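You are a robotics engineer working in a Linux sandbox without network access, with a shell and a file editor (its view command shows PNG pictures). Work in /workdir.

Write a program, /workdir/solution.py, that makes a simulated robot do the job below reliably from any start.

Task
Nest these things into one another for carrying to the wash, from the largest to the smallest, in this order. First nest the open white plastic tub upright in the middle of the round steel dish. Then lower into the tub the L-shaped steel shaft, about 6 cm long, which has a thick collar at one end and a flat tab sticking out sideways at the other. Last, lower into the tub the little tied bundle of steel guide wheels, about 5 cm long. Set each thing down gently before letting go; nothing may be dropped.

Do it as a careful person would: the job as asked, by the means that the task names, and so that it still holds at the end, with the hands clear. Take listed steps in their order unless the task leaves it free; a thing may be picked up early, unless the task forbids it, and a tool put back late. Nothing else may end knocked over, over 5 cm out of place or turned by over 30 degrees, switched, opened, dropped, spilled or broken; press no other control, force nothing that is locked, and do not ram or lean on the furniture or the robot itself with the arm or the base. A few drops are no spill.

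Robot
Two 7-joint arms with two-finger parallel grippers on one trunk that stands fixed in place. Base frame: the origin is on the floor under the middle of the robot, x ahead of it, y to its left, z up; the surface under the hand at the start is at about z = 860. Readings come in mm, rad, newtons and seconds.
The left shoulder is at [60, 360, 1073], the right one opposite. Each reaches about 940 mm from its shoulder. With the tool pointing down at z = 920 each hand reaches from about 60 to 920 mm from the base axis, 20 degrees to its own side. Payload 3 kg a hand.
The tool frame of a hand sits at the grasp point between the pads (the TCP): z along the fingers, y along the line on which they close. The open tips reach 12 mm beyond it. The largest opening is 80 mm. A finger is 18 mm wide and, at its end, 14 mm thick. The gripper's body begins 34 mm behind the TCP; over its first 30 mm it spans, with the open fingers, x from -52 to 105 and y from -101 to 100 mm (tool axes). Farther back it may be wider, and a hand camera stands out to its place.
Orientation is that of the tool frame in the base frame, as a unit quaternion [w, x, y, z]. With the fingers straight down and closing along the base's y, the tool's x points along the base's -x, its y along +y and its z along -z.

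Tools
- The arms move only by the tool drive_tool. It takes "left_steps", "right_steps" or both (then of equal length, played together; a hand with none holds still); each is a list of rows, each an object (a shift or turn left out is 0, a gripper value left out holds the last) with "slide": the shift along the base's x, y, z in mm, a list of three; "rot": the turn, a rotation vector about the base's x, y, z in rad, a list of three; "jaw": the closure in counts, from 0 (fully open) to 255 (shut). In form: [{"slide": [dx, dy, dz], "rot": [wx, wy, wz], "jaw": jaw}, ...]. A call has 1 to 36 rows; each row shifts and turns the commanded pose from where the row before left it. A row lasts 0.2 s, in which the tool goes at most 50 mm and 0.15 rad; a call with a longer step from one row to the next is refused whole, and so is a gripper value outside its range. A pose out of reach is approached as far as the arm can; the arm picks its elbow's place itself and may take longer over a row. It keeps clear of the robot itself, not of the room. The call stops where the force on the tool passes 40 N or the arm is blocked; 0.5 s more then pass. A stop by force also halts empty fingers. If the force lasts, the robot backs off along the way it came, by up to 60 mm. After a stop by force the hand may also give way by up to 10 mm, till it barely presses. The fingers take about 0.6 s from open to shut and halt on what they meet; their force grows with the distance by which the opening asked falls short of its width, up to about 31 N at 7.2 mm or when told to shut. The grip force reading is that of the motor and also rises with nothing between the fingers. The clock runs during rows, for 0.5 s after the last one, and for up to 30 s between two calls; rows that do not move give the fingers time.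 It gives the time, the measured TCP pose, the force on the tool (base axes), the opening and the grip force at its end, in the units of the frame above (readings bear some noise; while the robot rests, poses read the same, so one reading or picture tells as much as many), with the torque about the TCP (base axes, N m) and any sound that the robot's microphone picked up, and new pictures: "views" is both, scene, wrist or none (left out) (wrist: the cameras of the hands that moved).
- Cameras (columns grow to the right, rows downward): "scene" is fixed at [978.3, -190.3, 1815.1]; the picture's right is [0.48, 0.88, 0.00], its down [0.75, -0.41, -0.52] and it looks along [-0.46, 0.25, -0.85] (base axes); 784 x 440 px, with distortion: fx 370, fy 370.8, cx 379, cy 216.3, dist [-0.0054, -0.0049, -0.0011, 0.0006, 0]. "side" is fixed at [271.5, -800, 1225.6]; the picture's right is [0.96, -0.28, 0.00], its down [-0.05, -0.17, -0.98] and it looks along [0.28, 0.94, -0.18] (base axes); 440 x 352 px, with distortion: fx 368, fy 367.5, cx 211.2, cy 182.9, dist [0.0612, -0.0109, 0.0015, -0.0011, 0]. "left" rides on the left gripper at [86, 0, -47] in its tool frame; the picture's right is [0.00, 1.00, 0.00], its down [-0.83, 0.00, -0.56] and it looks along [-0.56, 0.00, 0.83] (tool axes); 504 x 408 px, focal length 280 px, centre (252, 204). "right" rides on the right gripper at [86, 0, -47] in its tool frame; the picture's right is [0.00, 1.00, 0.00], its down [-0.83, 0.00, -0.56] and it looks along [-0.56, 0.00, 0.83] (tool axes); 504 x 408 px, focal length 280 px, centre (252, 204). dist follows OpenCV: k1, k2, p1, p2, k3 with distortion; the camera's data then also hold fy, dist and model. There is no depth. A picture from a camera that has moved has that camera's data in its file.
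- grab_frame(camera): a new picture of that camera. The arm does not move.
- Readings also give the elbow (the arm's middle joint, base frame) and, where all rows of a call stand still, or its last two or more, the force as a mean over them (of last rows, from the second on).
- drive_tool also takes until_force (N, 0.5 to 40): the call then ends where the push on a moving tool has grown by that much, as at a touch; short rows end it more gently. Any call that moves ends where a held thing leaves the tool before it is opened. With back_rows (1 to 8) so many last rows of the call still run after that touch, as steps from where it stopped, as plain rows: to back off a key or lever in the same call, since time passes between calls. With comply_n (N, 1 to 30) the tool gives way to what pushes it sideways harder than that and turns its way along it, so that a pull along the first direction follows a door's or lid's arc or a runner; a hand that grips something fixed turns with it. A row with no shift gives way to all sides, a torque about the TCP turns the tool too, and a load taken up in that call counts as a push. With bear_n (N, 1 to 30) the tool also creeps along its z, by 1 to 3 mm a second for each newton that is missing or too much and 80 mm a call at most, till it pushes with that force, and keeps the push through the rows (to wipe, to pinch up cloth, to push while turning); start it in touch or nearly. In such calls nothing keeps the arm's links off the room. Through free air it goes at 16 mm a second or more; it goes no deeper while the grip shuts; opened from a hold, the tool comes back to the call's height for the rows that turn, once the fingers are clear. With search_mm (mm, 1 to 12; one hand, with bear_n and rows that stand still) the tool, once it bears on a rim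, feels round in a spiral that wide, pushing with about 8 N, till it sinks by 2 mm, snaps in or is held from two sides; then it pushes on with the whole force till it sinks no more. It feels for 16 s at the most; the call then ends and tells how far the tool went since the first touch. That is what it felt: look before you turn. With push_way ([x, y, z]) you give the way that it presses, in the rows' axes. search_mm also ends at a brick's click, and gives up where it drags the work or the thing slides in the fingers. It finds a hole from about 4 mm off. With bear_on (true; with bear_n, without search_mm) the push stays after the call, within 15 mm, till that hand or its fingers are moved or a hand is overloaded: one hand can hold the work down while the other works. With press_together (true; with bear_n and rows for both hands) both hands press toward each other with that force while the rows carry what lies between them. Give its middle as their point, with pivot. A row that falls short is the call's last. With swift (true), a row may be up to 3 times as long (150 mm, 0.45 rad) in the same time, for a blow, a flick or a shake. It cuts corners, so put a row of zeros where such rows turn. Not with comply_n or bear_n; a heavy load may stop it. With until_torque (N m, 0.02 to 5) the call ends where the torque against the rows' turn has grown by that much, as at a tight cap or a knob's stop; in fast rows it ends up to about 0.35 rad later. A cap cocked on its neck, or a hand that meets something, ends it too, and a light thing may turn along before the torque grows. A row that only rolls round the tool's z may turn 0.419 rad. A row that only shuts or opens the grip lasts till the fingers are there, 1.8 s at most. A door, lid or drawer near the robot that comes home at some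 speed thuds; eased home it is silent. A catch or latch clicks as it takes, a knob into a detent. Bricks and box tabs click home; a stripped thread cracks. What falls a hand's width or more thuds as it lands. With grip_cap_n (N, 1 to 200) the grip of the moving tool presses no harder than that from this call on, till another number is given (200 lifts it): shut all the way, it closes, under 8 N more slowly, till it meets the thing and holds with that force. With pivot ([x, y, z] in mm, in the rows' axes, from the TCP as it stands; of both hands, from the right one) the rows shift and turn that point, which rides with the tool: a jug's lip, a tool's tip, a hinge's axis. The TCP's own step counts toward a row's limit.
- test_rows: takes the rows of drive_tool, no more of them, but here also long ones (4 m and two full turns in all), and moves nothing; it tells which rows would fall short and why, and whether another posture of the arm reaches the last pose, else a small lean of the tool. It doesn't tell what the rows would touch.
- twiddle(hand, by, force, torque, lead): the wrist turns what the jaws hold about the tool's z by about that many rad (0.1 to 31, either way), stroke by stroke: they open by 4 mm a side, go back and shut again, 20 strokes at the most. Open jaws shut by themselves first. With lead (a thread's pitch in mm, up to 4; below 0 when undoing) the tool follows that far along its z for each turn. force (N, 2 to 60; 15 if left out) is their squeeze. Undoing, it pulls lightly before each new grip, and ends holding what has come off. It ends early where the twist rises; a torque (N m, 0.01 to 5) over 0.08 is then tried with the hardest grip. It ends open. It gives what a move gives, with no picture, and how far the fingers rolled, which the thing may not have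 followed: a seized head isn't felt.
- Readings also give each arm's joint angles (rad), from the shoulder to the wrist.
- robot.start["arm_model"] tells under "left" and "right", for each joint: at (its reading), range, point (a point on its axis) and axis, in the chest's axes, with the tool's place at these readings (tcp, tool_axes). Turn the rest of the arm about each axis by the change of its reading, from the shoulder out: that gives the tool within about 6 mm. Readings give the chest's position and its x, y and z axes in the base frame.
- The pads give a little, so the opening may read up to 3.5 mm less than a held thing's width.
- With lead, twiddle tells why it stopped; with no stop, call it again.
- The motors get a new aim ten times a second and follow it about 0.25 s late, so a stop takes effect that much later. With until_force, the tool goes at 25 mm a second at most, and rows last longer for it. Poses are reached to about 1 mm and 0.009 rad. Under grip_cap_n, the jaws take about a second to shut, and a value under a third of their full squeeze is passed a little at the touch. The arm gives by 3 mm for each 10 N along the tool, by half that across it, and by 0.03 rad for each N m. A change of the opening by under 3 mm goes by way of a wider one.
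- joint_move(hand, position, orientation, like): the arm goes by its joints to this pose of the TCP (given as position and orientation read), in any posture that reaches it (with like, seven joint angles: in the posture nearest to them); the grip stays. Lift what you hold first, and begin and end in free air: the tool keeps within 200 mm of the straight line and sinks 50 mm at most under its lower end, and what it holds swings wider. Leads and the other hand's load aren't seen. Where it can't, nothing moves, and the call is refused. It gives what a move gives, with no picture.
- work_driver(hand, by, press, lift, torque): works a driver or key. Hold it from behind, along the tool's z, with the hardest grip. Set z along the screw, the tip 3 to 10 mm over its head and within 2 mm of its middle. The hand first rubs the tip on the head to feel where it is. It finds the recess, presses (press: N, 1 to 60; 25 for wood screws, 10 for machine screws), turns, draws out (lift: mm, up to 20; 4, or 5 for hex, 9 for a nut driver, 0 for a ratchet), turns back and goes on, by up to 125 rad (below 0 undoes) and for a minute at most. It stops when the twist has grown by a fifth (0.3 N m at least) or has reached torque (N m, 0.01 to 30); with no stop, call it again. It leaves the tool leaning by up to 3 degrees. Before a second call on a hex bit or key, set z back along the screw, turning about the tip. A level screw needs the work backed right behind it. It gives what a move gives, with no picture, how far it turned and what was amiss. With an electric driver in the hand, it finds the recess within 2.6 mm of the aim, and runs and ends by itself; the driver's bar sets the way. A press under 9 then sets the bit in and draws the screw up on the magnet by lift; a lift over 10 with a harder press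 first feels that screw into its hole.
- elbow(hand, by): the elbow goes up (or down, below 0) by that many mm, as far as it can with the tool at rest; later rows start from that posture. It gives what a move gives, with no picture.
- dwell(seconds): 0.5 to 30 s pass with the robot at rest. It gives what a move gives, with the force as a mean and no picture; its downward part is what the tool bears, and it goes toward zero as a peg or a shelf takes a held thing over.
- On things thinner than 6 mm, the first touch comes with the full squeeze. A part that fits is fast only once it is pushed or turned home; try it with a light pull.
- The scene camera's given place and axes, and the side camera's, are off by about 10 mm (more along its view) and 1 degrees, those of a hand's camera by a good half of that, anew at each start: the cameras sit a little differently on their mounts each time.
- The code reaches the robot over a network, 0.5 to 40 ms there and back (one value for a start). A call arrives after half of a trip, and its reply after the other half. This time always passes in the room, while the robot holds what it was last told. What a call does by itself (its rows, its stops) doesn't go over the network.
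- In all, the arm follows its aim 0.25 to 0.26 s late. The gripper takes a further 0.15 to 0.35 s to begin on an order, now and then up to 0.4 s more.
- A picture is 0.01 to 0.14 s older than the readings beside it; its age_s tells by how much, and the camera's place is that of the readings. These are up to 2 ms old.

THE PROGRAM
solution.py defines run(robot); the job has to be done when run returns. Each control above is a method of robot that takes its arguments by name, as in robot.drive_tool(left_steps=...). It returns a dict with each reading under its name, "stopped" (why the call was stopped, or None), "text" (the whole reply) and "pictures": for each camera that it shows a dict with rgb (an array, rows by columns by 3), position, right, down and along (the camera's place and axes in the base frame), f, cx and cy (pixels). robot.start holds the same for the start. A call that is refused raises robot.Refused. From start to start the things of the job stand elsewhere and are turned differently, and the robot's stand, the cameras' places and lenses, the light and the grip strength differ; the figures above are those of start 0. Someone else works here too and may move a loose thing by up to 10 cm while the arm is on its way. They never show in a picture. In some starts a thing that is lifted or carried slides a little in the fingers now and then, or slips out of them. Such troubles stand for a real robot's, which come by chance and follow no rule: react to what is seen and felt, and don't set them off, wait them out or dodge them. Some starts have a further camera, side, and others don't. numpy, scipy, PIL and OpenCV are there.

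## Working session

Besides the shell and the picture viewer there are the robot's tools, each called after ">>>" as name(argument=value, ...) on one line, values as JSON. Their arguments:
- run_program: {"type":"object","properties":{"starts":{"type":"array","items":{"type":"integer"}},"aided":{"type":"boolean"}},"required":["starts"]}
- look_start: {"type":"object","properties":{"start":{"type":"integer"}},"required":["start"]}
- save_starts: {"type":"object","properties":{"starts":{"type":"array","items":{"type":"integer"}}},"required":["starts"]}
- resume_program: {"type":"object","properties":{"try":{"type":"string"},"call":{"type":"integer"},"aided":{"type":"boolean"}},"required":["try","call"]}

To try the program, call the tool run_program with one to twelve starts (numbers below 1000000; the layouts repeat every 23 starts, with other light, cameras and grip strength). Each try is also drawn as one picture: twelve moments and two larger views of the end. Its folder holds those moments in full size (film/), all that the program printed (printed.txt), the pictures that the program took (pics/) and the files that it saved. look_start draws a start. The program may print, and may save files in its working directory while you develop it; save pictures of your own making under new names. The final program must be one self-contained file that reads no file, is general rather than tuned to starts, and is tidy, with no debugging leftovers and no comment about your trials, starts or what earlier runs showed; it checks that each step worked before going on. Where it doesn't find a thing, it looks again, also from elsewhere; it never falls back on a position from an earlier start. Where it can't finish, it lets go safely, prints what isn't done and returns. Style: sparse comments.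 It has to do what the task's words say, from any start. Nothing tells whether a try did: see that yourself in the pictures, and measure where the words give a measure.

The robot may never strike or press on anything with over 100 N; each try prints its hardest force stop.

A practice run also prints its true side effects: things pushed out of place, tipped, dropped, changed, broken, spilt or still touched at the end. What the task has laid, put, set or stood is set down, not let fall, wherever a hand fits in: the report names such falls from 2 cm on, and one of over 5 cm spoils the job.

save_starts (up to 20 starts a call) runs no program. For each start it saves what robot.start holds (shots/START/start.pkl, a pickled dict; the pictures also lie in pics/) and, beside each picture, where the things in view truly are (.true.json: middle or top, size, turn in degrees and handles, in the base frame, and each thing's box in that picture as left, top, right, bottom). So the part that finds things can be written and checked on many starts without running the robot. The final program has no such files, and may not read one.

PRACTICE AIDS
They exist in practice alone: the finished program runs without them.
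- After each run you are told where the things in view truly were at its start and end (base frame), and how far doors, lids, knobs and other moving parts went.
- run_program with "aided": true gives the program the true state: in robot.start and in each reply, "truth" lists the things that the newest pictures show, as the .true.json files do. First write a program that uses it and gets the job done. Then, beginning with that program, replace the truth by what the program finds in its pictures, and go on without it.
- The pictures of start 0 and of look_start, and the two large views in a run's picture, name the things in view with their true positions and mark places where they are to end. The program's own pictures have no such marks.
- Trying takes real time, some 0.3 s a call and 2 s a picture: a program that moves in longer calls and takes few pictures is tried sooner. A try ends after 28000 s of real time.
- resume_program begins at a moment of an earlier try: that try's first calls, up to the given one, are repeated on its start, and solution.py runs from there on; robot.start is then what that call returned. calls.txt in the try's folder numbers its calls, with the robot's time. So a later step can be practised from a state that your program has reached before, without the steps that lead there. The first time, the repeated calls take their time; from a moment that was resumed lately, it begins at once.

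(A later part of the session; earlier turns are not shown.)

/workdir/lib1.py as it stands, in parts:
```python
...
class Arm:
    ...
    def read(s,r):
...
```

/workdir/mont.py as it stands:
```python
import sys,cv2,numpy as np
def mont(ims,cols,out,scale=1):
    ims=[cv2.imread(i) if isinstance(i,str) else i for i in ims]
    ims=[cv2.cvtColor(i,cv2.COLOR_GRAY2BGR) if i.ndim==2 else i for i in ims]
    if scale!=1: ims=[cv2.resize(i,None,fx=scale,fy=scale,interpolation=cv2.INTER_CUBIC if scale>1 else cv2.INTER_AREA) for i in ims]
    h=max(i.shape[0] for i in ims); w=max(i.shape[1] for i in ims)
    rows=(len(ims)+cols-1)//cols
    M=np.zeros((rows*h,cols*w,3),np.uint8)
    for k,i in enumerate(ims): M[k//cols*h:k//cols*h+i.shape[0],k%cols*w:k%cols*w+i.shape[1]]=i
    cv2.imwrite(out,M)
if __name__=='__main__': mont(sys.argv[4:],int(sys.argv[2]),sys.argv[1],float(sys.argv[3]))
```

>>> run_program(starts=[1,6,18,19,13], aided=true)

```text
start 1: the program ran to its end; ended at 31 s after 29 calls; force stops 0; side effects: none; picture: runs/005_start1/film.png
truly, at the start (base frame, mm): screw tub middle [395.0, -57.0, 894.0], turned 85.0 degrees; steel parts dish middle [521.0, 312.0, 881.0], turned 101.0 degrees; flag shaft middle [904.0, -74.0, 869.0], turned -9.0 degrees; tied guide wheels middle [835.0, -70.0, 875.0], turned 97.0 degrees; bagged timing belt middle [677.0, -259.0, 865.0], turned 6.0 degrees; bagged timing belt middle [709.0, -177.0, 863.0], turned -22.0 degrees; bagged timing belt middle [670.0, -130.0, 865.0], turned 16.0 degrees; bagged timing belt top middle [731.0, -260.0, 863.0], turned to 0.0 degrees (shut 0.0, open 70.0); lifting lever middle [629.0, 521.0, 1044.0], turned to 0.0 degrees (shut 0.0, open 30.0); bagged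 timing belt top middle [753.0, -199.0, 862.0], turned to 0.0 degrees (shut 0.0, open 70.0); bagged timing belt top middle [717.0, -116.0, 863.0], turned to 0.0 degrees (shut 0.0, open 70.0); bagged timing belt top middle [786.0, -249.0, 862.0], turned to -0.0 degrees (shut 0.0, open 70.0); bagged timing belt middle [666.0, -58.0, 867.0], turned -11.0 degrees; bagged timing belt top middle [718.0, -65.0, 866.0], turned to 0.0 degrees (shut 0.0, open 70.0); bagged timing belt top middle [801.0, -211.0, 861.0], turned to -0.0 degrees (shut 0.0, open 70.0); bagged timing belt top middle [764.0, -104.0, 861.0], turned to -0.0 degrees (shut 0.0, open 70.0)
truly, at the end (base frame, mm): screw tub middle [395.0, -57.0, 894.0], turned 85.0 degrees; steel parts dish middle [521.0, 312.0, 881.0], turned 101.0 degrees; flag shaft middle [904.0, -74.0, 869.0], turned -9.0 degrees; tied guide wheels middle [835.0, -70.0, 875.0], turned 97.0 degrees; lifting lever middle [629.0, 521.0, 1044.0], turned to 0.0 degrees (shut 0.0, open 30.0); bagged adjusting bolt middle [723.0, 112.0, 865.0], turned -7.0 degrees; bagged guide strips middle [756.0, 169.0, 864.0], turned 14.0 degrees; long adjusting screw middle [708.0, 44.0, 866.0], turned -33.0 degrees; round spring post middle [728.0, 66.0, 862.0], turned -174.0 degrees; short adjusting bolt middle [708.0, 36.0, 864.0], turned -25.0 degrees; round spring post middle [742.0, 79.0, 862.0], turned 171.0 degrees; long adjusting screw middle [728.0, 60.0, 863.0], turned -173.0 degrees; hex spring post middle [750.0, 72.0, 863.0], turned -9.0 degrees; short adjusting bolt middle [690.0, 10.0, 863.0], turned -112.0 degrees; gauge spindle middle [639.0, 585.0, 998.0], slid to -0.0 (shut 0.0, open 30.0); socket screw middle [784.0, 109.0,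 864.0], turned -16.0 degrees
truly, parts that move: bagged timing belt top turns from 0 (shut) to 70 (open) degrees: 0 at the start, 0 to 0 on the way, 0 at the end; lifting lever turns from 0 (shut) to 30 (open) degrees: 0 at the start, 0 to 0 on the way, 0 at the end; bagged timing belt top turns from 0 (shut) to 70 (open) degrees: 0 at the start, 0 to 0 on the way, 0 at the end; bagged timing belt top turns from 0 (shut) to 70 (open) degrees: 0 at the start, 0 to 0 on the way, 0 at the end; bagged timing belt top turns from 0 (shut) to 70 (open) degrees: -0 at the start, -0 to -0 on the way, -0 at the end; bagged timing belt top turns from 0 (shut) to 70 (open) degrees: 0 at the start, 0 to 0 on the way, 0 at the end; bagged timing belt top turns from 0 (shut) to 70 (open) degrees: -0 at the start, -0 to -0 on the way, -0 at the end; bagged timing belt top turns from 0 (shut) to 70 (open) degrees: -0 at the start, -0 to -0 on the way, -0 at the end
3 [-0.19  0.48  0.58  1.7  -0.49  0.47 -2.84] 80.2 17.9 
r [833.  -98.1 975. ] err [-0.8  0.8  0.8] 0.006 [-0.03  0.76  0.41  1.5  -0.66  0.32 -2.72] 80.2 19.0 
r [856.6 -90.  930. ] err [-1.7  0.1  0.6] 0.002 [ 0.02  0.91  0.37  1.35 -0.68  0.3  -2.72] 80.2 19.9 
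r [792.9 -85.8 950. ] err [-1.1  0.1 -0.6] 0.006 [-0.03  0.71  0.41  1.64 -0.68  0.3  -2.68] 80.2 20.9 
r [ 700 -100 1050] err [ 0.3 -1.4  0.1] 0.005 [-0.24  0.3   0.63  2.01 -0.51  0.31 -2.75] 80.2 22.2 
r [ 372.8  -77.1 1050. ] err [-0.7  0.1 -1.3] 0.003 [-0.1  -0.5   0.78  2.49  0.4   1.06 -1.89] 80.2 24.8 
r [359.4 -89.2 970. ] err [-1.3  0.4 -0.5] 0.004 [-0.12 -0.42  0.88  2.65  0.44  0.83 -1.9 ] 80.2 25.7 
r [ 378.   -81.7 1050. ] err [-1.2  0.9 -0.1] 0.002 [-0.09 -0.5   0.77  2.49  0.39  1.06 -1.89] 80.2 26.6 
r [ 493.8  272.4 1050. ] err [ 1.2 -1.6  1.9] 0.003 [ 0.59  0.94  0.8   0.87 -0.62  1.51 -1.36] 80.2 29.8 
r [493.8 272.4 970. ] err [ 0.7 -1.1  1.2] 0.003 [ 0.54  0.97  0.77  1.05 -0.64  1.33 -1.32] 80.2 31.4 
............................................................................................................................................................................................................................................................................................................................................................................................................................................................................................................................................................................................................................................................................................................................................................................................................................................................................................................................................................................................................................................................................................................................................................................................................................................................................................................................................................................................................................................................................................................................................................

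start 6: the program ran to its end; ended at 29 s after 29 calls; force stops 0; side effects: none; picture: runs/005_start6/film.png
truly, at the start (base frame, mm): screw tub middle [352.0, -1.0, 894.0], turned 149.0 degrees; steel parts dish middle [296.0, 203.0, 881.0], turned 93.0 degrees; flag shaft middle [854.0, -74.0, 869.0], turned -9.0 degrees; tied guide wheels middle [785.0, -70.0, 875.0], turned 97.0 degrees; bagged timing belt middle [627.0, -259.0, 865.0], turned 6.0 degrees; bagged timing belt middle [659.0, -177.0, 863.0], turned -22.0 degrees; bagged timing belt top middle [681.0, -260.0, 863.0], turned to 0.0 degrees (shut 0.0, open 70.0); bagged timing belt middle [620.0, -130.0, 865.0], turned 16.0 degrees; bagged timing belt top middle [703.0, -199.0, 862.0], turned to 0.0 degrees (shut 0.0, open 70.0); bagged timing belt top middle [667.0, -116.0, 863.0], turned to 0.0 degrees (shut 0.0, open 70.0); bagged timing belt top middle [736.0, -249.0, 862.0], turned to -0.0 degrees (shut 0.0, open 70.0); bagged timing belt top middle [751.0, -211.0, 861.0], turned to -0.0 degrees (shut 0.0, open 70.0); bagged timing belt top middle [714.0, -104.0, 861.0], turned to -0.0 degrees (shut 0.0, open 70.0); bagged timing belt top middle [668.0, -65.0, 866.0], turned to 0.0 degrees (shut 0.0, open 70.0); bagged timing belt middle [616.0, -58.0, 867.0], turned -11.0 degrees; red harness wire middle [790.0, -194.0, 866.0]
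truly, at the end (base frame, mm): screw tub middle [352.0, -1.0, 894.0], turned 149.0 degrees; steel parts dish middle [296.0, 203.0, 881.0], turned 93.0 degrees; flag shaft middle [854.0, -74.0, 869.0], turned -9.0 degrees; tied guide wheels middle [785.0, -70.0, 875.0], turned 97.0 degrees; short adjusting bolt middle [640.0, 10.0, 863.0], turned -112.0 degrees; long adjusting screw middle [658.0, 44.0, 866.0], turned -33.0 degrees; short adjusting bolt middle [658.0, 36.0, 864.0], turned -25.0 degrees; bagged adjusting bolt middle [673.0, 112.0, 865.0], turned -7.0 degrees; hex spring post middle [646.0, 3.0, 863.0], turned -109.0 degrees; bagged timing belt middle [616.0, -58.0, 867.0], turned -11.0 degrees; socket screw middle [652.0, 9.0, 865.0], turned 71.0 degrees; round spring post middle [678.0, 66.0, 862.0], turned -174.0 degrees; socket screw middle [657.0, -3.0, 862.0], turned 83.0 degrees; short adjusting bolt middle [663.0, 15.0, 864.0], turned 114.0 degrees; long adjusting screw middle [678.0, 60.0, 863.0], turned -173.0 degrees; round spring post middle [692.0, 79.0, 862.0], turned 171.0 degrees
truly, parts that move: bagged timing belt top turns from 0 (shut) to 70 (open) degrees: 0 at the start, 0 to 0 on the way, 0 at the end; bagged timing belt top turns from 0 (shut) to 70 (open) degrees: 0 at the start, 0 to 0 on the way, 0 at the end; bagged timing belt top turns from 0 (shut) to 70 (open) degrees: 0 at the start, 0 to 0 on the way, 0 at the end; bagged timing belt top turns from 0 (shut) to 70 (open) degrees: -0 at the start, -0 to -0 on the way, -0 at the end; bagged timing belt top turns from 0 (shut) to 70 (open) degrees: -0 at the start, -0 to -0 on the way, -0 at the end; bagged timing belt top turns from 0 (shut) to 70 (open) degrees: -0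 at the start, -0 to -0 on the way, -0 at the end; bagged timing belt top turns from 0 (shut) to 70 (open) degrees: 0 at the start, 0 to 0 on the way, 0 at the end; bagged timing belt top turns from 0 (shut) to 70 (open) degrees: 0 at the start, 0 to 0 on the way, 0 at the end
6 [-0.17  0.48  0.55  1.7  -0.47  0.46 -2.85] 80.0 18.0 
r [783.4 -99.4 975. ] err [-1.3  0.2  0. ] 0.001 [-0.02  0.61  0.36  1.74 -0.67  0.2  -2.66] 80.0 19.2 
r [807.  -90.9 930. ] err [-1.1  0.8 -1.8] 0.002 [ 0.04  0.76  0.3   1.6  -0.71  0.18 -2.63] 80.0 20.3 
r [743.2 -86.7 950. ] err [-1.9  0.2  0.3] 0.003 [-0.02  0.57  0.38  1.85 -0.7   0.2  -2.63] 80.0 21.4 
r [ 700 -100 1050] err [-3.2  1.8  0.5] 0.003 [-0.24  0.3   0.63  2.02 -0.48  0.31 -2.79] 80.0 22.7 
r [ 333.1  -24.3 1050. ] err [-1.2 -1.3 -1.9] 0.003 [ 0.   -0.48  0.83  2.46  0.4   1.06 -1.89] 80.0 25.0 
r [321.7 -38.2 970. ] err [-1.  -1.7  1. ] 0.005 [-0.01 -0.4   0.92  2.62  0.43  0.83 -1.9 ] 80.0 25.9 
r [ 340.4  -28.7 1050. ] err [-1.  -2.2 -1.4] 0.003 [ 0.01 -0.47  0.81  2.46  0.39  1.05 -1.9 ] 80.0 26.9 
r [ 277.4  158.7 1050. ] err [-3.9 -0.4  1.6] 0.006 [-0.02  0.18  1.24  2.04 -0.2   1.06 -1.42] 80.0 28.4 
r [277.4 158.7 970. ] err [-1.6 -2.6  1.3] 0.004 [ 0.12  0.33  1.1   2.13 -0.38  0.9  -1.3 ] 80.0 29.4 
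............................................................................................................................................................................................................................................................................................................................................................................................................................................................................................................................................................................................................................................................................................................................................................................................................................................................................................................................................................................................................................................................................................................................................................................................................................................................................................................................................................................................................................................................................................................................................................

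start 18: the program ran to its end; ended at 30 s after 29 calls; force stops 0; side effects: none; picture: runs/005_start18/film.png
truly, at the start (base frame, mm): screw tub middle [456.0, 20.0, 894.0], turned -157.0 degrees; steel parts dish middle [387.0, 389.0, 881.0], turned 140.0 degrees; flag shaft middle [854.0, -74.0, 869.0], turned -9.0 degrees; tied guide wheels middle [758.0, -89.0, 875.0], turned 96.0 degrees; lifting lever middle [579.0, 521.0, 1044.0], turned to 0.0 degrees (shut 0.0, open 30.0); bagged adjusting bolt middle [673.0, 112.0, 865.0], turned -7.0 degrees; bagged guide strips middle [706.0, 169.0, 864.0], turned 14.0 degrees; socket screw middle [720.0, 131.0, 862.0], turned 157.0 degrees; bagged adjusting bolt top middle [711.0, 109.0, 863.0], turned to 0.3 degrees (shut 0.0, open 70.0); bagged guide strips top middle [745.0, 181.0, 862.0], turned to 0.0 degrees (shut 0.0, open 70.0); long adjusting screw middle [658.0, 44.0, 866.0], turned -33.0 degrees; round spring post middle [692.0, 79.0, 862.0], turned 171.0 degrees; round spring post middle [678.0, 66.0, 862.0], turned -174.0 degrees; long adjusting screw middle [678.0, 60.0, 863.0], turned -173.0 degrees; hex spring post middle [700.0, 72.0, 863.0], turned -9.0 degrees; socket screw middle [739.0, 120.0, 862.0], turned -95.0 degrees
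truly, at the end (base frame, mm): screw tub middle [456.0, 20.0, 894.0], turned -157.0 degrees; steel parts dish middle [387.0, 389.0, 881.0], turned 140.0 degrees; flag shaft middle [854.0, -74.0, 869.0], turned -9.0 degrees; tied guide wheels middle [758.0, -89.0, 875.0], turned 96.0 degrees; lifting lever middle [579.0, 521.0, 1044.0], turned to 0.0 degrees (shut 0.0, open 30.0); gauge spindle middle [589.0, 585.0, 998.0], slid to -0.0 (shut 0.0, open 30.0); height gauge middle [615.0, 585.0, 967.0], turned -90.0 degrees; bagged adjusting bolt middle [673.0, 112.0, 865.0], turned -7.0 degrees; bagged guide strips middle [706.0, 169.0, 864.0], turned 14.0 degrees; bagged guide strips top middle [745.0, 181.0, 862.0], turned to 0.0 degrees (shut 0.0, open 70.0); long adjusting screw middle [658.0, 44.0, 866.0], turned -33.0 degrees; socket screw middle [720.0, 131.0, 862.0], turned 157.0 degrees; bagged adjusting bolt top middle [711.0, 109.0, 863.0], turned to 0.3 degrees (shut 0.0, open 70.0); round spring post middle [678.0, 66.0, 862.0], turned -174.0 degrees; short adjusting bolt middle [658.0, 36.0, 864.0], turned -25.0 degrees; round spring post middle [692.0, 79.0, 862.0], turned 171.0 degrees
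truly, parts that move: lifting lever turns from 0 (shut) to 30 (open) degrees: 0 at the start, 0 to 0 on the way, 0 at the end; bagged adjusting bolt top turns from 0 (shut) to 70 (open) degrees: 0.3 at the start, 0.3 to 0.3 on the way, 0.3 at the end; bagged guide strips top turns from 0 (shut) to 70 (open) degrees: 0 at the start, 0 to 0 on the way, 0 at the end; gauge spindle slides from 0 (shut) to 30 (open) mm: -0 at the start, -0 to -0 on the way, -0 at the end; bagged timing belt top turns from 0 (shut) to 70 (open) degrees: 0 at the start, 0 to 0 on the way, 0 at the end; bagged timing belt top turns from 0 (shut) to 70 (open) degrees: 0.5 at the start, 0.5 to 0.5 on the way, 0.5 at the end; bagged timing belt top turns from 0 (shut) to 70 (open) degrees: 0 at the start, 0 to 0 on the way, 0 at the end; bagged timing belt top turns from 0 (shut) to 70 (open) degrees: 0 at the start, 0 to 0 on the way, 0 at the end
 0.48  1.72 -0.4   0.44 -2.89] 80.2 17.6 
r [783.4 -99.4 975. ] err [-1.2 -1.3 -0.8] 0.004 [ 0.05  0.6   0.29  1.75 -0.55  0.18 -2.74] 80.2 18.8 
r [807.  -90.9 930. ] err [-2.1 -1.1 -1.1] 0.001 [ 0.1   0.74  0.24  1.63 -0.58  0.15 -2.72] 80.2 19.9 
r [ 716.1 -105.3  950. ] err [-0.5 -0.1  0.5] 0.002 [ 0.04  0.48  0.29  1.99 -0.6   0.12 -2.68] 80.2 21.0 
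r [ 700 -100 1050] err [-4.6  0.5 -0.4] 0.005 [-0.14  0.27  0.53  2.03 -0.4   0.3  -2.84] 80.2 22.2 
r [ 4.344e+02 -8.000e-01  1.050e+03] err [-1.4 -0.   1.7] 0.005 [ 0.06 -0.09  0.69  2.2   0.06  1.01 -1.61] 80.2 24.7 
r [421.4 -13.2 970. ] err [-2.5 -2.7  1.9] 0.002 [ 0.07 -0.02  0.69  2.36  0.01  0.79 -1.58] 80.2 25.6 
r [ 444.    -7.5 1050. ] err [ 0.3 -1.5  0.7] 0.003 [ 0.07 -0.08  0.66  2.19  0.05  1.01 -1.64] 80.2 26.6 
r [ 367.8  345.  1050. ] err [-0.4 -0.6  0.4] 0.007 [ 0.86  0.93  0.65  0.83 -0.5   1.51 -1.4 ] 80.2 28.9 
r [367.8 345.  970. ] err [ 0.4 -1.7  2. ] 0.005 [ 0.8   0.93  0.64  1.04 -0.52  1.32 -1.37] 80.2 30.0 
............................................................................................................................................................................................................................................................................................................................................................................................................................................................................................................................................................................................................................................................................................................................................................................................................................................................................................................................................................................................................................................................................................................................................................................................................................................................................................................................................................................................................................................................................................................................................................

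start 19: the program ran to its end; ended at 33 s after 29 calls; force stops 0; side effects: none; picture: runs/005_start19/film.png
truly, at the start (base frame, mm): screw tub middle [553.0, -76.0, 894.0], turned -93.0 degrees; steel parts dish middle [466.0, 191.0, 881.0], turned 85.0 degrees; flag shaft middle [954.0, -124.0, 869.0], turned -9.0 degrees; tied guide wheels middle [885.0, -120.0, 875.0], turned 97.0 degrees; lifting lever middle [679.0, 471.0, 1044.0], turned to 0.0 degrees (shut 0.0, open 30.0); bagged timing belt middle [727.0, -308.0, 865.0], turned 6.0 degrees; gauge spindle middle [689.0, 535.0, 998.0], slid to -0.0 (shut 0.0, open 30.0); bagged adjusting bolt middle [773.0, 62.0, 865.0], turned -7.0 degrees; bagged guide strips middle [806.0, 119.0, 864.0], turned 14.0 degrees; bagged timing belt top middle [781.0, -310.0, 863.0], turned to 0.0 degrees (shut 0.0, open 70.0); socket screw middle [820.0, 82.0, 862.0], turned 157.0 degrees; bagged timing belt middle [759.0, -227.0, 863.0], turned -22.0 degrees; long adjusting screw middle [758.0, -6.0, 866.0], turned -33.0 degrees; round spring post middle [792.0, 29.0, 862.0], turned 171.0 degrees; round spring post middle [778.0, 16.0, 862.0], turned -174.0 degrees; bagged timing belt middle [720.0, -180.0, 865.0], turned 16.0 degrees
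truly, at the end (base frame, mm): screw tub middle [553.0, -76.0, 894.0], turned -93.0 degrees; steel parts dish middle [466.0, 191.0, 881.0], turned 85.0 degrees; flag shaft middle [954.0, -124.0, 869.0], turned -9.0 degrees; tied guide wheels middle [885.0, -120.0, 875.0], turned 97.0 degrees; bagged adjusting bolt middle [773.0, 62.0, 865.0], turned -7.0 degrees; long adjusting screw middle [758.0, -6.0, 866.0], turned -33.0 degrees; short adjusting bolt middle [758.0, -14.0, 864.0], turned -25.0 degrees; short adjusting bolt middle [740.0, -40.0, 863.0], turned -112.0 degrees; hex spring post middle [746.0, -46.0, 863.0], turned -109.0 degrees; round spring post middle [778.0, 16.0, 862.0], turned -174.0 degrees; socket screw middle [752.0, -40.0, 865.0], turned 71.0 degrees; bagged guide strips middle [806.0, 119.0, 864.0], turned 14.0 degrees; long adjusting screw middle [778.0, 10.0, 863.0], turned -173.0 degrees; round spring post middle [792.0, 29.0, 862.0], turned 171.0 degrees; short adjusting bolt middle [763.0, -35.0, 864.0], turned 114.0 degrees; socket screw middle [757.0, -52.0, 862.0], turned 83.0 degrees
truly, parts that move: lifting lever turns from 0 (shut) to 30 (open) degrees: 0 at the start, 0 to 0 on the way, 0 at the end; gauge spindle slides from 0 (shut) to 30 (open) mm: -0 at the start, -0 to -0 on the way, -0 at the end; bagged timing belt top turns from 0 (shut) to 70 (open) degrees: 0 at the start, 0 to 0 on the way, 0 at the end; bagged timing belt top turns from 0 (shut) to 70 (open) degrees: 0 at the start, 0 to 0 on the way, 0 at the end; bagged timing belt top turns from 0 (shut) to 70 (open) degrees: 0 at the start, 0 to 0 on the way, 0 at the end; bagged timing belt top turns from 0 (shut) to 70 (open) degrees: -0 at the start, -0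 to -0 on the way, -0 at the end; bagged timing belt top turns from 0 (shut) to 70 (open) degrees: 0 at the start, 0 to 0 on the way, 0 at the end; gauge zero key slides from 0 (shut) to 2 (open) mm: -0 at the start, -0 to -0 on the way, -0 at the end
 0.5   0.66  1.71 -0.57  0.48 -2.78] 80.1 18.0 
r [ 881.5 -143.1  975. ] err [-0.8 -0.9  3.7] 0.004 [-0.1   0.89  0.48  1.3  -0.7   0.42 -2.75] 80.1 20.1 
r [ 905.7 -136.8  930. ] err [ 0.1 -2.1  0.5] 0.005 [-0.04  1.06  0.46  1.1  -0.7   0.43 -2.79] 80.1 21.8 
r [ 841.8 -132.6  950. ] err [ 0.5 -1.6  1.2] 0.005 [-0.11  0.82  0.48  1.46 -0.72  0.4  -2.71] 80.1 22.9 
r [ 700 -100 1050] err [ 2.7 -2.2  2.8] 0.005 [-0.24  0.31  0.63  1.99 -0.61  0.36 -2.6 ] 80.1 25.0 
r [ 527.  -91. 1050.] err [ 1.2 -1.5  1.2] 0.004 [-0.2  -0.    0.72  2.13  0.    1.02 -1.57] 80.1 27.7 
r [ 511.4 -100.   970. ] err [ 1.6 -2.  -0.1] 0.004 [-0.18  0.07  0.71  2.28 -0.07  0.81 -1.53] 80.1 29.4 
r [ 535.2 -100.2 1050. ] err [-1.4 -2.4  0.4] 0.004 [-0.19 -0.    0.69  2.13  0.    1.02 -1.6 ] 80.1 30.4 
r [ 437.5  152.4 1050. ] err [ 0.8 -1.8  1.7] 0.003 [ 0.19  0.4   0.86  1.74 -0.33  1.16 -1.36] 80.1 32.3 
r [437.5 152.4 970. ] err [-0.4 -0.4  0.4] 0.002 [ 0.23  0.5   0.8   1.83 -0.42  0.99 -1.31] 80.1 33.4 
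............................................................................................................................................................................................................................................................................................................................................................................................................................................................................................................................................................................................................................................................................................................................................................................................................................................................................................................................................................................................................................................................................................................................................................................................................................................................................................................................................................................................................................................................................................................................................................

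start 13: the program ran to its end; ended at 28 s after 29 calls; force stops 0; side effects: none; picture: runs/005_start13/film.png
truly, at the start (base frame, mm): screw tub middle [436.0, 114.0, 894.0], turned 149.0 degrees; steel parts dish middle [299.0, 301.0, 881.0], turned -53.0 degrees; flag shaft middle [854.0, -124.0, 869.0], turned -9.0 degrees; tied guide wheels middle [785.0, -120.0, 875.0], turned 97.0 degrees; lifting lever middle [579.0, 471.0, 1044.0], turned to 0.0 degrees (shut 0.0, open 30.0); bagged timing belt middle [620.0, -180.0, 865.0], turned 16.0 degrees; bagged timing belt middle [616.0, -108.0, 867.0], turned -11.0 degrees; gauge spindle middle [589.0, 535.0, 998.0], slid to -0.0 (shut 0.0, open 30.0); bagged timing belt top middle [667.0, -166.0, 863.0], turned to 0.0 degrees (shut 0.0, open 70.0); bagged timing belt top middle [668.0, -115.0, 866.0], turned to 0.0 degrees (shut 0.0, open 70.0); bagged timing belt middle [659.0, -227.0, 863.0], turned -22.0 degrees; hex spring post middle [646.0, -47.0, 863.0], turned -109.0 degrees; socket screw middle [652.0, -41.0, 865.0], turned 71.0 degrees; socket screw middle [657.0, -53.0, 862.0], turned 83.0 degrees; short adjusting bolt middle [640.0, -40.0, 863.0], turned -112.0 degrees; long adjusting screw middle [685.0, -71.0, 863.0], turned -20.0 degrees
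truly, at the end (base frame, mm): screw tub middle [436.0, 114.0, 894.0], turned 149.0 degrees; steel parts dish middle [299.0, 301.0, 881.0], turned -53.0 degrees; flag shaft middle [854.0, -124.0, 869.0], turned -9.0 degrees; tied guide wheels middle [785.0, -120.0, 875.0], turned 97.0 degrees; lifting lever middle [579.0, 471.0, 1044.0], turned to 0.0 degrees (shut 0.0, open 30.0); gauge spindle middle [589.0, 535.0, 998.0], slid to -0.0 (shut 0.0, open 30.0); height gauge middle [615.0, 535.0, 967.0], turned -90.0 degrees; bagged adjusting bolt middle [673.0, 62.0, 865.0], turned -7.0 degrees
truly, parts that move: lifting lever turns from 0 (shut) to 30 (open) degrees: 0 at the start, 0 to 0 on the way, 0 at the end; gauge spindle slides from 0 (shut) to 30 (open) mm: -0 at the start, -0 to -0 on the way, -0 at the end; bagged timing belt top turns from 0 (shut) to 70 (open) degrees: 0 at the start, 0 to 0 on the way, 0 at the end; bagged timing belt top turns from 0 (shut) to 70 (open) degrees: 0 at the start, 0 to 0 on the way, 0 at the end; bagged adjusting bolt top turns from 0 (shut) to 70 (open) degrees: 0.3 at the start, 0.3 to 0.3 on the way, 0.3 at the end; bagged timing belt top turns from 0 (shut) to 70 (open) degrees: 0 at the start, 0 to 0 on the way, 0 at the end; stop unit plunger slides from 0 (shut) to 5 (open) mm: -0 at the start, -0 to -0 on the way, -0 at the end; bagged timing belt top turns from 0 (shut) to 70 (open) degrees: 0 at the start, 0 to 0 on the way, 0 at the end
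12  0.46  0.48  1.71 -0.4   0.45 -2.89] 80.0 16.4 
r [ 782.1 -145.4  975. ] err [-0.4 -1.   0.3] 0.004 [-0.02  0.56  0.29  1.81 -0.59  0.16 -2.7 ] 80.0 17.7 
r [ 806.1 -138.2  930. ] err [-0.4 -2.3  0.7] 0.003 [ 0.05  0.7   0.21  1.7  -0.57  0.12 -2.71] 80.0 18.7 
r [ 742.3 -134.1  950. ] err [-1.4 -3.1  1.5] 0.003 [-0.    0.51  0.29  1.94 -0.57  0.14 -2.71] 80.0 19.7 
r [ 700 -100 1050] err [ 1.1  1.1 -0.9] 0.002 [-0.07  0.28  0.45  2.01 -0.44  0.31 -2.74] 80.0 20.9 
r [ 417.4   90.5 1050. ] err [-0.7  1.2  1.9] 0.003 [ 0.27  0.13  0.65  1.99 -0.09  1.05 -1.5 ] 80.0 23.2 
r [406.2  76.4 970. ] err [0.8 2.4 2.8] 0.003 [ 0.28  0.19  0.63  2.14 -0.15  0.85 -1.47] 80.0 24.1 
r [ 425.8   85.8 1050. ] err [-2.3  2.8  1.8] 0.005 [ 0.27  0.13  0.65  1.99 -0.09  1.05 -1.52] 80.0 25.0 
r [ 282.7  255.9 1050. ] err [ 0.7 -3.5 -2.1] 0.007 [ 0.6   0.44  0.74  1.66 -0.32  1.17 -1.38] 80.0 26.5 
r [282.7 255.9 970. ] err [ 0.2 -0.6 -2.7] 0.004 [ 0.62  0.53  0.7   1.74 -0.39  1.01 -1.33] 80.0 27.6 
.........................................................................................................................................................................................................................................................................................................................................................................................................................................................................................................................................................................................................................................................................................................................................................................................................................................................................................................................................................................................................................................................................................................................................................................................................................................................................................................................................................................................................................................................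...................................................................................................
```

```bash
cd /workdir; cat > showlog.py <<'E'
import sys,pickle
from mont import mont
def show(run,idx=None,cols=4,scale=.8,out='v/a.png'):
    L=pickle.load(open(f'runs/{run}/log.pkl','rb'))
    if idx: L=[L[i] for i in idx]
    print([l['tag'] for l in L])
    mont([l['pic']['rgb'][:,:,::-1] for l in L],cols,out,scale)
if __name__=='__main__': show(sys.argv[1],eval(sys.argv[2]) if len(sys.argv)>2 else None,*[eval(a) for a in sys.argv[3:]])
E
python3 showlog.py 005_start18 None 5 0.7
```

```text
['survey', 'cal', 'cal', 'cal', 'cal', 'clutter', 'shaft', 'shaft', 'wheels', 'tub', 'tub', 'dish', 'dish']
```

View /workdir/v/a.png

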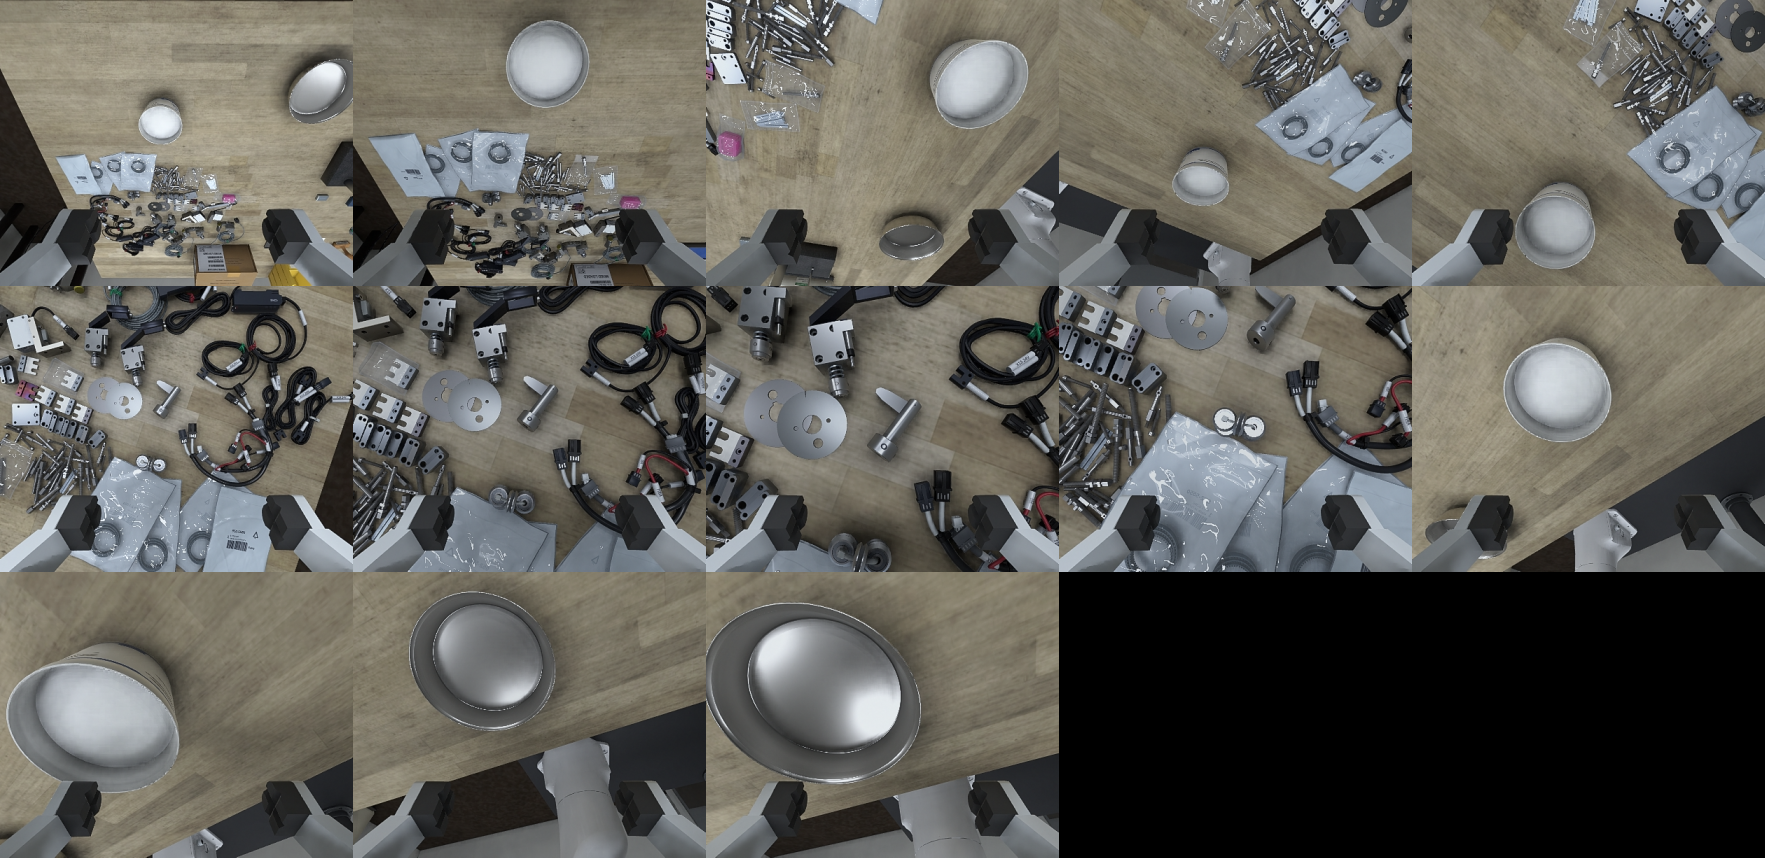

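```bash
cd /workdir; cat > vis0.py <<'E'
import numpy as np, cv2, pickle
from scipy.spatial.transform import Rotation
from scipy.optimize import least_squares
TABLE=860.
def turn(v): return Rotation.from_rotvec(v).as_matrix()
class View:
    def __init__(s,pic,mount=np.zeros(6)):
        s.rgb=pic['rgb']; s.f=pic['f']; s.c=np.array([pic['cx'],pic['cy']])-.5
        u,_,vt=np.linalg.svd(np.array([pic['right'],pic['down'],pic['along']]).T)
        s.given=(np.array(pic['position'],float),u@vt); s.remount(mount)
    def remount(s,m):
        p,R=s.given; s.eye=p+R@m[:3]; s.axes=R@turn(m[3:6])
    def pixel(s,P):
        q=(np.asarray(P)-s.eye)@s.axes
        return s.c+s.f*q[...,:2]/np.maximum(q[...,2:],1e-3)
    def point(s,uv,z):
        uv=np.asarray(uv,float)
        d=np.concatenate([(uv-s.c)/s.f,np.ones(uv.shape[:-1]+(1,))],-1)@s.axes.T
        return s.eye+d*((z-s.eye[2])/d[...,2:])
    def free(s,uv):
        u,v=uv[...,0],uv[...,1]; h,w=s.rgb.shape[:2]
        return (u>1)&(u<w-2)&(v>1)&(v<h-2)&((v<295)|(abs(u-s.c[0])<85))
    def plan(s,img,lo,size,mm,z):
        g=np.stack(np.meshgrid(lo[0]+mm*np.arange(size[0]),lo[1]+mm*np.arange(size[1]),[z]),-1)[:,:,0]
        uv=s.pixel(g).astype(np.float32)
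        return cv2.remap(img,uv,None,cv2.INTER_LINEAR,borderMode=cv2.BORDER_REPLICATE),s.free(uv)
def warmth(rgb,blur=1.):
    c=cv2.GaussianBlur(rgb.astype(np.float32),(0,0),blur)+8
    return (c[...,0]-c[...,2])/c.sum(2)
def calibrate(views,verbose=False):
    lo,size,mm=np.array([250.,-300]),(700,750),1.
    m=np.zeros(7)
    for reach in (22,5):
        plans=[]
        for v in views:
            v.remount(m)
            g=np.log(cv2.cvtColor(v.rgb,cv2.COLOR_RGB2GRAY).astype(np.float32)+10)
            p,ok=v.plan(g,lo,size,mm,TABLE+m[6]); w,_=v.plan(warmth(v.rgb),lo,size,mm,TABLE)
            ok&=w>np.percentile(w[ok],75)-.035
            p=cv2.GaussianBlur(p,(0,0),1.2)-cv2.GaussianBlur(p,(0,0),5)
            ok=cv2.erode(ok.astype(np.uint8),np.ones((9,9)))
            plans.append((p*ok,cv2.blur(ok.astype(np.float32),(49,49))))
        pairs=[]
        for i in range(len(views)):
            for j in range(i):
                (a,oa),(b,ob)=plans[i],plans[j]; A=[];Bq=[]
                for y in range(48,size[1]-48,24):
                    for x in range(48,size[0]-48,24):
                        if min(oa[y,x],ob[y,x])<.9: continue
                        r=cv2.matchTemplate(b[y-24-reach:y+25+reach,x-24-reach:x+25+reach],a[y-24:y+25,x-24:x+25],cv2.TM_CCOEFF_NORMED)
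                        _,top,_,(u,w)=cv2.minMaxLoc(r)
                        if top<.45 or not(0<u<2*reach and 0<w<2*reach): continue
                        du=(r[w,u-1]-r[w,u+1])/(2*(r[w,u-1]+r[w,u+1]-2*top)); dw=(r[w-1,u]-r[w+1,u])/(2*(r[w-1,u]+r[w+1,u]-2*top))
                        A.append([*(lo+[x,y]),TABLE+m[6]]); Bq.append([*(lo+[x+u+du-reach,y+w+dw-reach]),TABLE+m[6]])
                if A: pairs.append((i,j,views[i].pixel(np.array(A)),views[j].pixel(np.array(Bq))))
        def miss(m,sep=False):
            for v in views: v.remount(m)
            e=[(views[i].point(a,TABLE+m[6])-views[j].point(b,TABLE+m[6]))[:,:2] for i,j,a,b in pairs]
            if sep: return e
            return np.concatenate([x.ravel() for x in e]+[m/[6,6,6,.01,.01,.01,2]*.5])
        for sc in (3,.7): m=least_squares(miss,m,loss='cauchy',f_scale=sc,x_scale=[1,1,1,.003,.003,.003,1]).x
        e=miss(m,True)
        if verbose and reach==5: print(m[:3].round(1),np.degrees(m[3:6]).round(2),m[6].round(1),sum(map(len,e)),np.median(np.linalg.norm(np.vstack(e),axis=1)).round(2))
        if verbose>1 and reach==5:
            for (i,j,_,_),x in zip(pairs,e): print('   ',i,j,len(x),np.median(x,0).round(1),end=';')
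            print()
    return m
E
cat > t2.py <<'E'
from vis0 import *
import time
for s in (1,6,18,19,13):
    L=pickle.load(open(f'runs/005_start{s}/log.pkl','rb'))
    print(s)
    for idx in ([0,1,2,3,4],[1,2,3,4],[0,1,2,4],[1,3,4,9,11],range(13)):
        t=time.time(); m=calibrate([View(L[i]['pic']) for i in idx],2 if idx==[0,1,2,3,4] else 1)
    print(time.time()-t)
E
python3 t2.py
```

```text
1
[-1.6  6.5 -7.5] [ 0.27 -0.48  0.75] 2.2 1639 0.33
    1 0 205 [ 0.3 -0.1];    2 0 212 [ 0.2 -0. ];    2 1 150 [-0.1 -0.1];    3 0 234 [-0.   0.1];    3 1 170 [-0.2  0.1];    3 2 152 [-0.1  0.1];    4 0 131 [ 0.3 -0.1];    4 1 126 [ 0.1 -0.1];    4 2 125 [ 0.1 -0. ];    4 3 134 [ 0.2 -0.2];
[-2.   7.8 -6.8] [ 0.54 -0.41  0.74] 1.6 856 0.2
[-1.6  6.1 -7.3] [ 0.26 -0.47  0.68] 1.4 953 0.25
[-2.4  8.  -7. ] [ 0.58 -0.35  0.73] 1.2 692 0.23
[-1.6  6.9 -7.2] [ 0.37 -0.47  0.77] 1.5 2407 0.46
8.1244637966156
6
[-2.8 -2.  -7.3] [-0.37  0.27 -0.21] 1.8 1602 0.22
    1 0 202 [ 0.2 -0.1];    2 0 224 [ 0.1 -0. ];    2 1 151 [-0.2 -0. ];    3 0 208 [-0.  -0.1];    3 1 157 [-0.1  0. ];    3 2 142 [0.1 0.2];    4 0 130 [ 0.1 -0. ];    4 1 123 [-0.1  0.1];    4 2 129 [0.  0.1];    4 3 136 [ 0.  -0.1];
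[-3.2 -1.5 -7.1] [-0.29  0.34 -0.28] 1.6 840 0.12
[-2.8 -2.1 -7.6] [-0.4   0.26 -0.21] 2.1 959 0.17
[-3.3 -1.6 -7.5] [-0.27  0.35 -0.26] 1.2 498 0.11
[-2.9 -1.9 -7.4] [-0.35  0.29 -0.24] 1.6 1819 0.24
7.8309900760650635
18
[-3.5  1.5  3.5] [ 0.14  0.43 -0.25] 0.2 1273 0.19
    1 0 163 [ 0.1 -0.1];    2 0 193 [-0.  -0.2];    2 1 110 [-0.2 -0.1];    3 0 200 [-0.1  0.2];    3 1 117 [-0.2  0.1];    3 2 116 [0.1 0.2];    4 0 94 [ 0.  -0.1];    4 1 83 [-0.1  0. ];    4 2 95 [0.1 0.1];    4 3 102 [-0.  0.];
[-3.8  1.6  3.7] [ 0.15  0.49 -0.31] 0.4 620 0.14
[-3.4  1.5  3.3] [ 0.13  0.41 -0.23] 0.5 736 0.16
[-3.7  1.4  3. ] [ 0.15  0.46 -0.23] -0.0 511 0.19
[-3.6  1.6  3.3] [ 0.15  0.43 -0.2 ] 0.2 1911 0.27
7.43324089050293
19
[ 2.8 -1.7 -6.9] [-0.08 -0.02 -0.61] 1.3 1471 0.37
    1 0 215 [0.  0.1];    2 0 226 [ 0.3 -0.2];    2 1 154 [-0.  -0.3];    3 0 168 [-0.2  0.2];    3 1 123 [-0.2  0.1];    3 2 111 [-0.1  0. ];    4 0 123 [ 0.1 -0.1];    4 1 114 [ 0.1 -0.2];    4 2 112 [ 0.1 -0.1];    4 3 125 [ 0.3 -0.2];
[ 2.8 -0.9 -6.7] [ 0.06 -0.03 -0.58] 1.4 735 0.3
[ 2.5 -2.2 -6.3] [-0.07  0.02 -0.68] -0.2 950 0.33
[ 3.  -1.6 -8.5] [ 0.01 -0.08 -0.34] 0.1 753 0.4
[ 2.7 -1.4 -8.1] [-0.03 -0.02 -0.39] 0.9 2708 0.51
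9.098355293273926
13
[ -2.4  -2.5 -12.4] [-0.34  0.66  0.6 ] 7.1 1491 1.01
    1 0 197 [0.2 1. ];    2 0 215 [1.2 0.3];    2 1 139 [ 0.3 -1.4];    3 0 212 [-0.3  0. ];    3 1 137 [-0.3 -0.6];    3 2 113 [-0.4 -0. ];    4 0 126 [0.7 0. ];    4 1 108 [ 0.4 -0.9];    4 2 113 [-0.3 -0.2];    4 3 131 [ 0.4 -0.2];
[ -0.2  -0.7 -10.8] [0.01 0.26 0.88] 6.5 737 0.6
[-3.9 -4.5 -8.6] [-0.24  0.91  0.27] 0.2 930 0.82
[ -2.3   0.2 -12.7] [0.18 0.58 0.67] 5.9 499 0.67
[ -2.1  -1.6 -13.5] [-0.16  0.64  0.72] 6.0 2004 0.99
7.63163948059082
```

```bash
cd /workdir; python3 - <<'E'
s=open('vis0.py').read()
s=s.replace("    return m\n","    calibrate.pairs=pairs\n    return m\n")
open('vis0.py','w').write(s)
E
cat > t3.py <<'E'
from vis0 import *
for s in (1,6,18,19,13):
    L=pickle.load(open(f'runs/005_start{s}/log.pkl','rb'))
    V=[View(l['pic']) for l in L]; m=calibrate(V); pairs=calibrate.pairs
    def und(uv,k):
        q=(uv-V[0].c-k[1:3])/(279.9*(1+k[0])); r2=(q**2).sum(1,keepdims=True)
        return V[0].c+279.9*q*(1+k[3]*r2)
    def miss(x,mode):
        for v in V: v.remount(x)
        k=x[7:11]*(mode&1); tl=x[11:13]*(mode>>1&1)
        def pt(v,a):
            p=v.point(und(a,k),TABLE+x[6]); z=TABLE+x[6]+(p[:,:2]-[550,0])@tl
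            return v.point(und(a,k),z[:,None])
        return np.concatenate([(pt(V[i],a)-pt(V[j],b))[:,:2].ravel() for i,j,a,b in pairs]+[x[7:]*.01])
    for mode in range(4):
        x=least_squares(miss,np.r_[m,np.zeros(6)],args=(mode,),loss='cauchy',f_scale=.7,x_scale=[1,1,1,.003,.003,.003,1,.003,1,1,.003,.003,.003]).x
        e=miss(x,mode)[:-6].reshape(-1,2)
        print(s,mode,x[:3].round(1),np.degrees(x[3:6]).round(2),x[6].round(1),x[7:].round(4),np.median(np.linalg.norm(e,axis=1)).round(2))
E
python3 t3.py
```

```text
1 0 [-1.6  6.9 -7.2] [ 0.37 -0.47  0.77] 1.5 [0. 0. 0. 0. 0. 0.] 0.46
1 1 [-1.6  6.8 -7.9] [ 0.49 -0.47  0.77] 1.7 [ 0.0018 -0.0332 -0.7297 -0.0009  0.      0.    ] 0.44
1 2 [-1.7  6.9 -7.2] [ 0.36 -0.46  0.76] 1.6 [-0.      0.     -0.     -0.      0.     -0.0006] 0.45
1 3 [-1.7  6.8 -7.7] [ 0.52 -0.46  0.76] 1.8 [ 1.300e-03  1.930e-02 -9.348e-01 -7.000e-04  7.000e-04 -8.000e-04] 0.43
6 0 [-2.9 -1.9 -7.4] [-0.35  0.29 -0.24] 1.6 [0. 0. 0. 0. 0. 0.] 0.24
6 1 [-2.9 -1.9 -7.2] [-0.27  0.31 -0.25] 1.6 [-5.000e-04  1.749e-01 -4.295e-01  2.000e-04  0.000e+00  0.000e+00] 0.23
6 2 [-3.  -1.9 -7.4] [-0.35  0.29 -0.25] 1.6 [ 0.      0.     -0.      0.     -0.0004 -0.0007] 0.23
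6 3 [-2.9 -1.9 -7.1] [-0.28  0.33 -0.26] 1.7 [-7.000e-04  2.682e-01 -3.849e-01  4.000e-04  2.000e-04 -9.000e-04] 0.21
18 0 [-3.6  1.6  3.3] [ 0.15  0.43 -0.2 ] 0.2 [0. 0. 0. 0. 0. 0.] 0.27
18 1 [-3.6  1.6  3.1] [ 0.16  0.42 -0.2 ] 0.2 [ 0.     -0.0835 -0.0236 -0.0015  0.      0.    ] 0.27
18 2 [-3.6  1.5  3.3] [ 0.15  0.43 -0.2 ] 0.5 [ 0.     -0.      0.     -0.      0.0011 -0.0008] 0.26
18 3 [-3.6  1.5  3.2] [ 0.18  0.43 -0.2 ] 0.5 [-0.     -0.0006 -0.1853 -0.0011  0.0012 -0.0008] 0.26
19 0 [ 2.7 -1.4 -8.1] [-0.03 -0.02 -0.39] 0.9 [0. 0. 0. 0. 0. 0.] 0.51
19 1 [ 2.3 -1.6 -9.3] [-0.15 -0.21 -0.35] 0.8 [ 0.0031 -1.1898  0.5028 -0.0043  0.      0.    ] 0.46
19 2 [ 2.7 -1.3 -8.1] [-0.03 -0.02 -0.41] 1.3 [ 0.      0.      0.      0.      0.0019 -0.0017] 0.5
19 3 [ 2.4 -1.5 -8.9] [-0.07 -0.19 -0.37] 1.1 [ 2.0000e-03 -1.0866e+00  1.2340e-01 -3.5000e-03  1.6000e-03 -1.0000e-03] 0.47
13 0 [ -2.1  -1.6 -13.5] [-0.16  0.64  0.72] 6.0 [0. 0. 0. 0. 0. 0.] 0.99
13 1 [ -3.2  -2.4 -15. ] [0.04 0.38 0.72] 7.0 [ 0.0065 -2.0901 -1.884  -0.0055  0.      0.    ] 0.83
13 2 [ -2.3  -1.8 -13.6] [-0.2   0.66  0.71] 6.6 [-0.      0.      0.      0.      0.0012 -0.0041] 0.84
13 3 [ -3.1  -2.5 -15.1] [-0.02  0.46  0.71] 7.4 [ 0.0068 -1.6269 -1.6379 -0.0046  0.0024 -0.0028] 0.74
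```

```bash
cd /workdir; cat > kin.py <<'E'
import numpy as np,pickle
from vis0 import turn
def chain(model,q):
    R=np.eye(3); t=np.array([0,0,1073.]); P=[];A=[]
    for p,a,d in zip(np.array(model['point']),np.array(model['axis']),np.array(q)-model['at']):
        P.append(R@p+t); A.append(R@a); r=turn(a*d); t=t+R@(p-r@p); R=R@r
    return np.array(P),np.array(A),R@model['tcp']+t,R@np.array(model['tool_axes']).T
E
cat > t3.py <<'E'
from vis0 import *
from kin import chain
np.set_printoptions(suppress=True,linewidth=200)
for s in (1,6,18,19,13):
    L=pickle.load(open(f'runs/005_start{s}/log.pkl','rb')); M=pickle.load(open(f'shots/{s}/start.pkl','rb'))['arm_model']['right']
    V=[View(l['pic']) for l in L]; m=calibrate(V); pairs=calibrate.pairs
    C=[chain(M,l['r']['right_joint angles']) for l in L]
    print('fk-read',np.array([c[2]-l['r']['right_position'] for c,l in zip(C,L)]).round(1).tolist())
    Rt=[Rotation.from_quat(np.roll(l['r']['right_orientation'],-1)).as_matrix() for l in L]
    print('cam in tool',np.array([R.T@(v.given[0]-l['r']['right_position']) for R,v,l in zip(Rt,V,L)]).round(1).tolist()[:6])
    def miss(x):
        for v,c in zip(V,C):
            v.remount(x); w=c[1]*x[7:,None]
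            v.eye=v.eye+np.cross(w,v.eye-c[0]).sum(0); v.axes=turn(w.sum(0))@v.axes
        return np.concatenate([(V[i].point(a,TABLE+x[6])-V[j].point(b,TABLE+x[6]))[:,:2].ravel() for i,j,a,b in pairs]+[x[7:]*30])
    x=least_squares(miss,np.r_[m,np.zeros(7)],loss='cauchy',f_scale=.7,x_scale=[1,1,1,.003,.003,.003,1]+[.002]*7).x
    e=miss(x)[:-7].reshape(-1,2)
    print(s,x[:3].round(1),np.degrees(x[3:6]).round(2),x[6].round(1),x[7:].round(4),np.median(np.linalg.norm(e,axis=1)).round(2))
E
python3 t3.py
```

```text
Traceback (most recent call last):
  File "/workdir/t3.py", line 7, in <module>
    C=[chain(M,l['r']['right_joint angles']) for l in L]
               ~~~~~~^^^^^^^^^^^^^^^^^^^^^^
KeyError: 'right_joint angles'
```

```bash
cd /workdir; python3 -c "
import pickle
L=pickle.load(open('runs/005_start13/log.pkl','rb')); print({k:v for k,v in L[0]['r'].items() if k!='truth'}); print(L[0]['pic']['position'],L[0]['pic']['age_s'])"; head -8 runs/005_start13/printed.txt; head -5 runs/005_start13/calls.txt | cut -c1-200
```

```text
{'stopped': None, 'taken': ''}
[ 225.4   62.2 1326.5] 0.103
l [ 380  640 1300] err [0.4 0.5 2.8] 0.005 [-0.27 -0.4  -0.34  1.86 -0.13  1.66  0.01] 80.0 2.6 
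r [ 310   60 1280] err [ 1.   2.1 -1.7] 0.005 [ 0.52 -0.22  0.45  1.75  0.09  1.59  0.96] 80.0 4.7 
r [ 480    0 1130] err [-3.2  3.   2.1] 0.002 [ 0.4  -0.02  0.32  1.94  0.01  1.23  0.71] 80.0 6.5 
r [ 560   60 1100] err [-0.6 -0.9  1.4] 0.004 [ 0.34  0.32  0.42  1.59 -0.13  1.25 -1.09] 80.0 9.8 
r [ 640   80 1130] err [-0.9 -0.5  0. ] 0.006 [ 0.29  0.69  0.62  1.02 -0.38  1.54 -2.99] 80.0 13.1 
r [ 560   50 1080] err [-1.1 -0.8 -0.6] 0.002 [-0.06  0.14  0.76  2.07 -0.18  0.54 -3.02] 80.0 14.5 
r [ 780 -120 1070] err [-0.4 -1.2  0.4] 0.004 [-0.12  0.46  0.48  1.71 -0.4   0.45 -2.89] 80.0 16.4 
r [ 782.1 -145.4  975. ] err [-0.4 -1.   0.3] 0.004 [-0.02  0.56  0.29  1.81 -0.59  0.16 -2.7 ] 80.0 17.7 
1 2.6 s drive_tool
2 4.7 s drive_tool
3 4.7 s grab_frame
4 6.5 s drive_tool
5 6.5 s grab_frame
```

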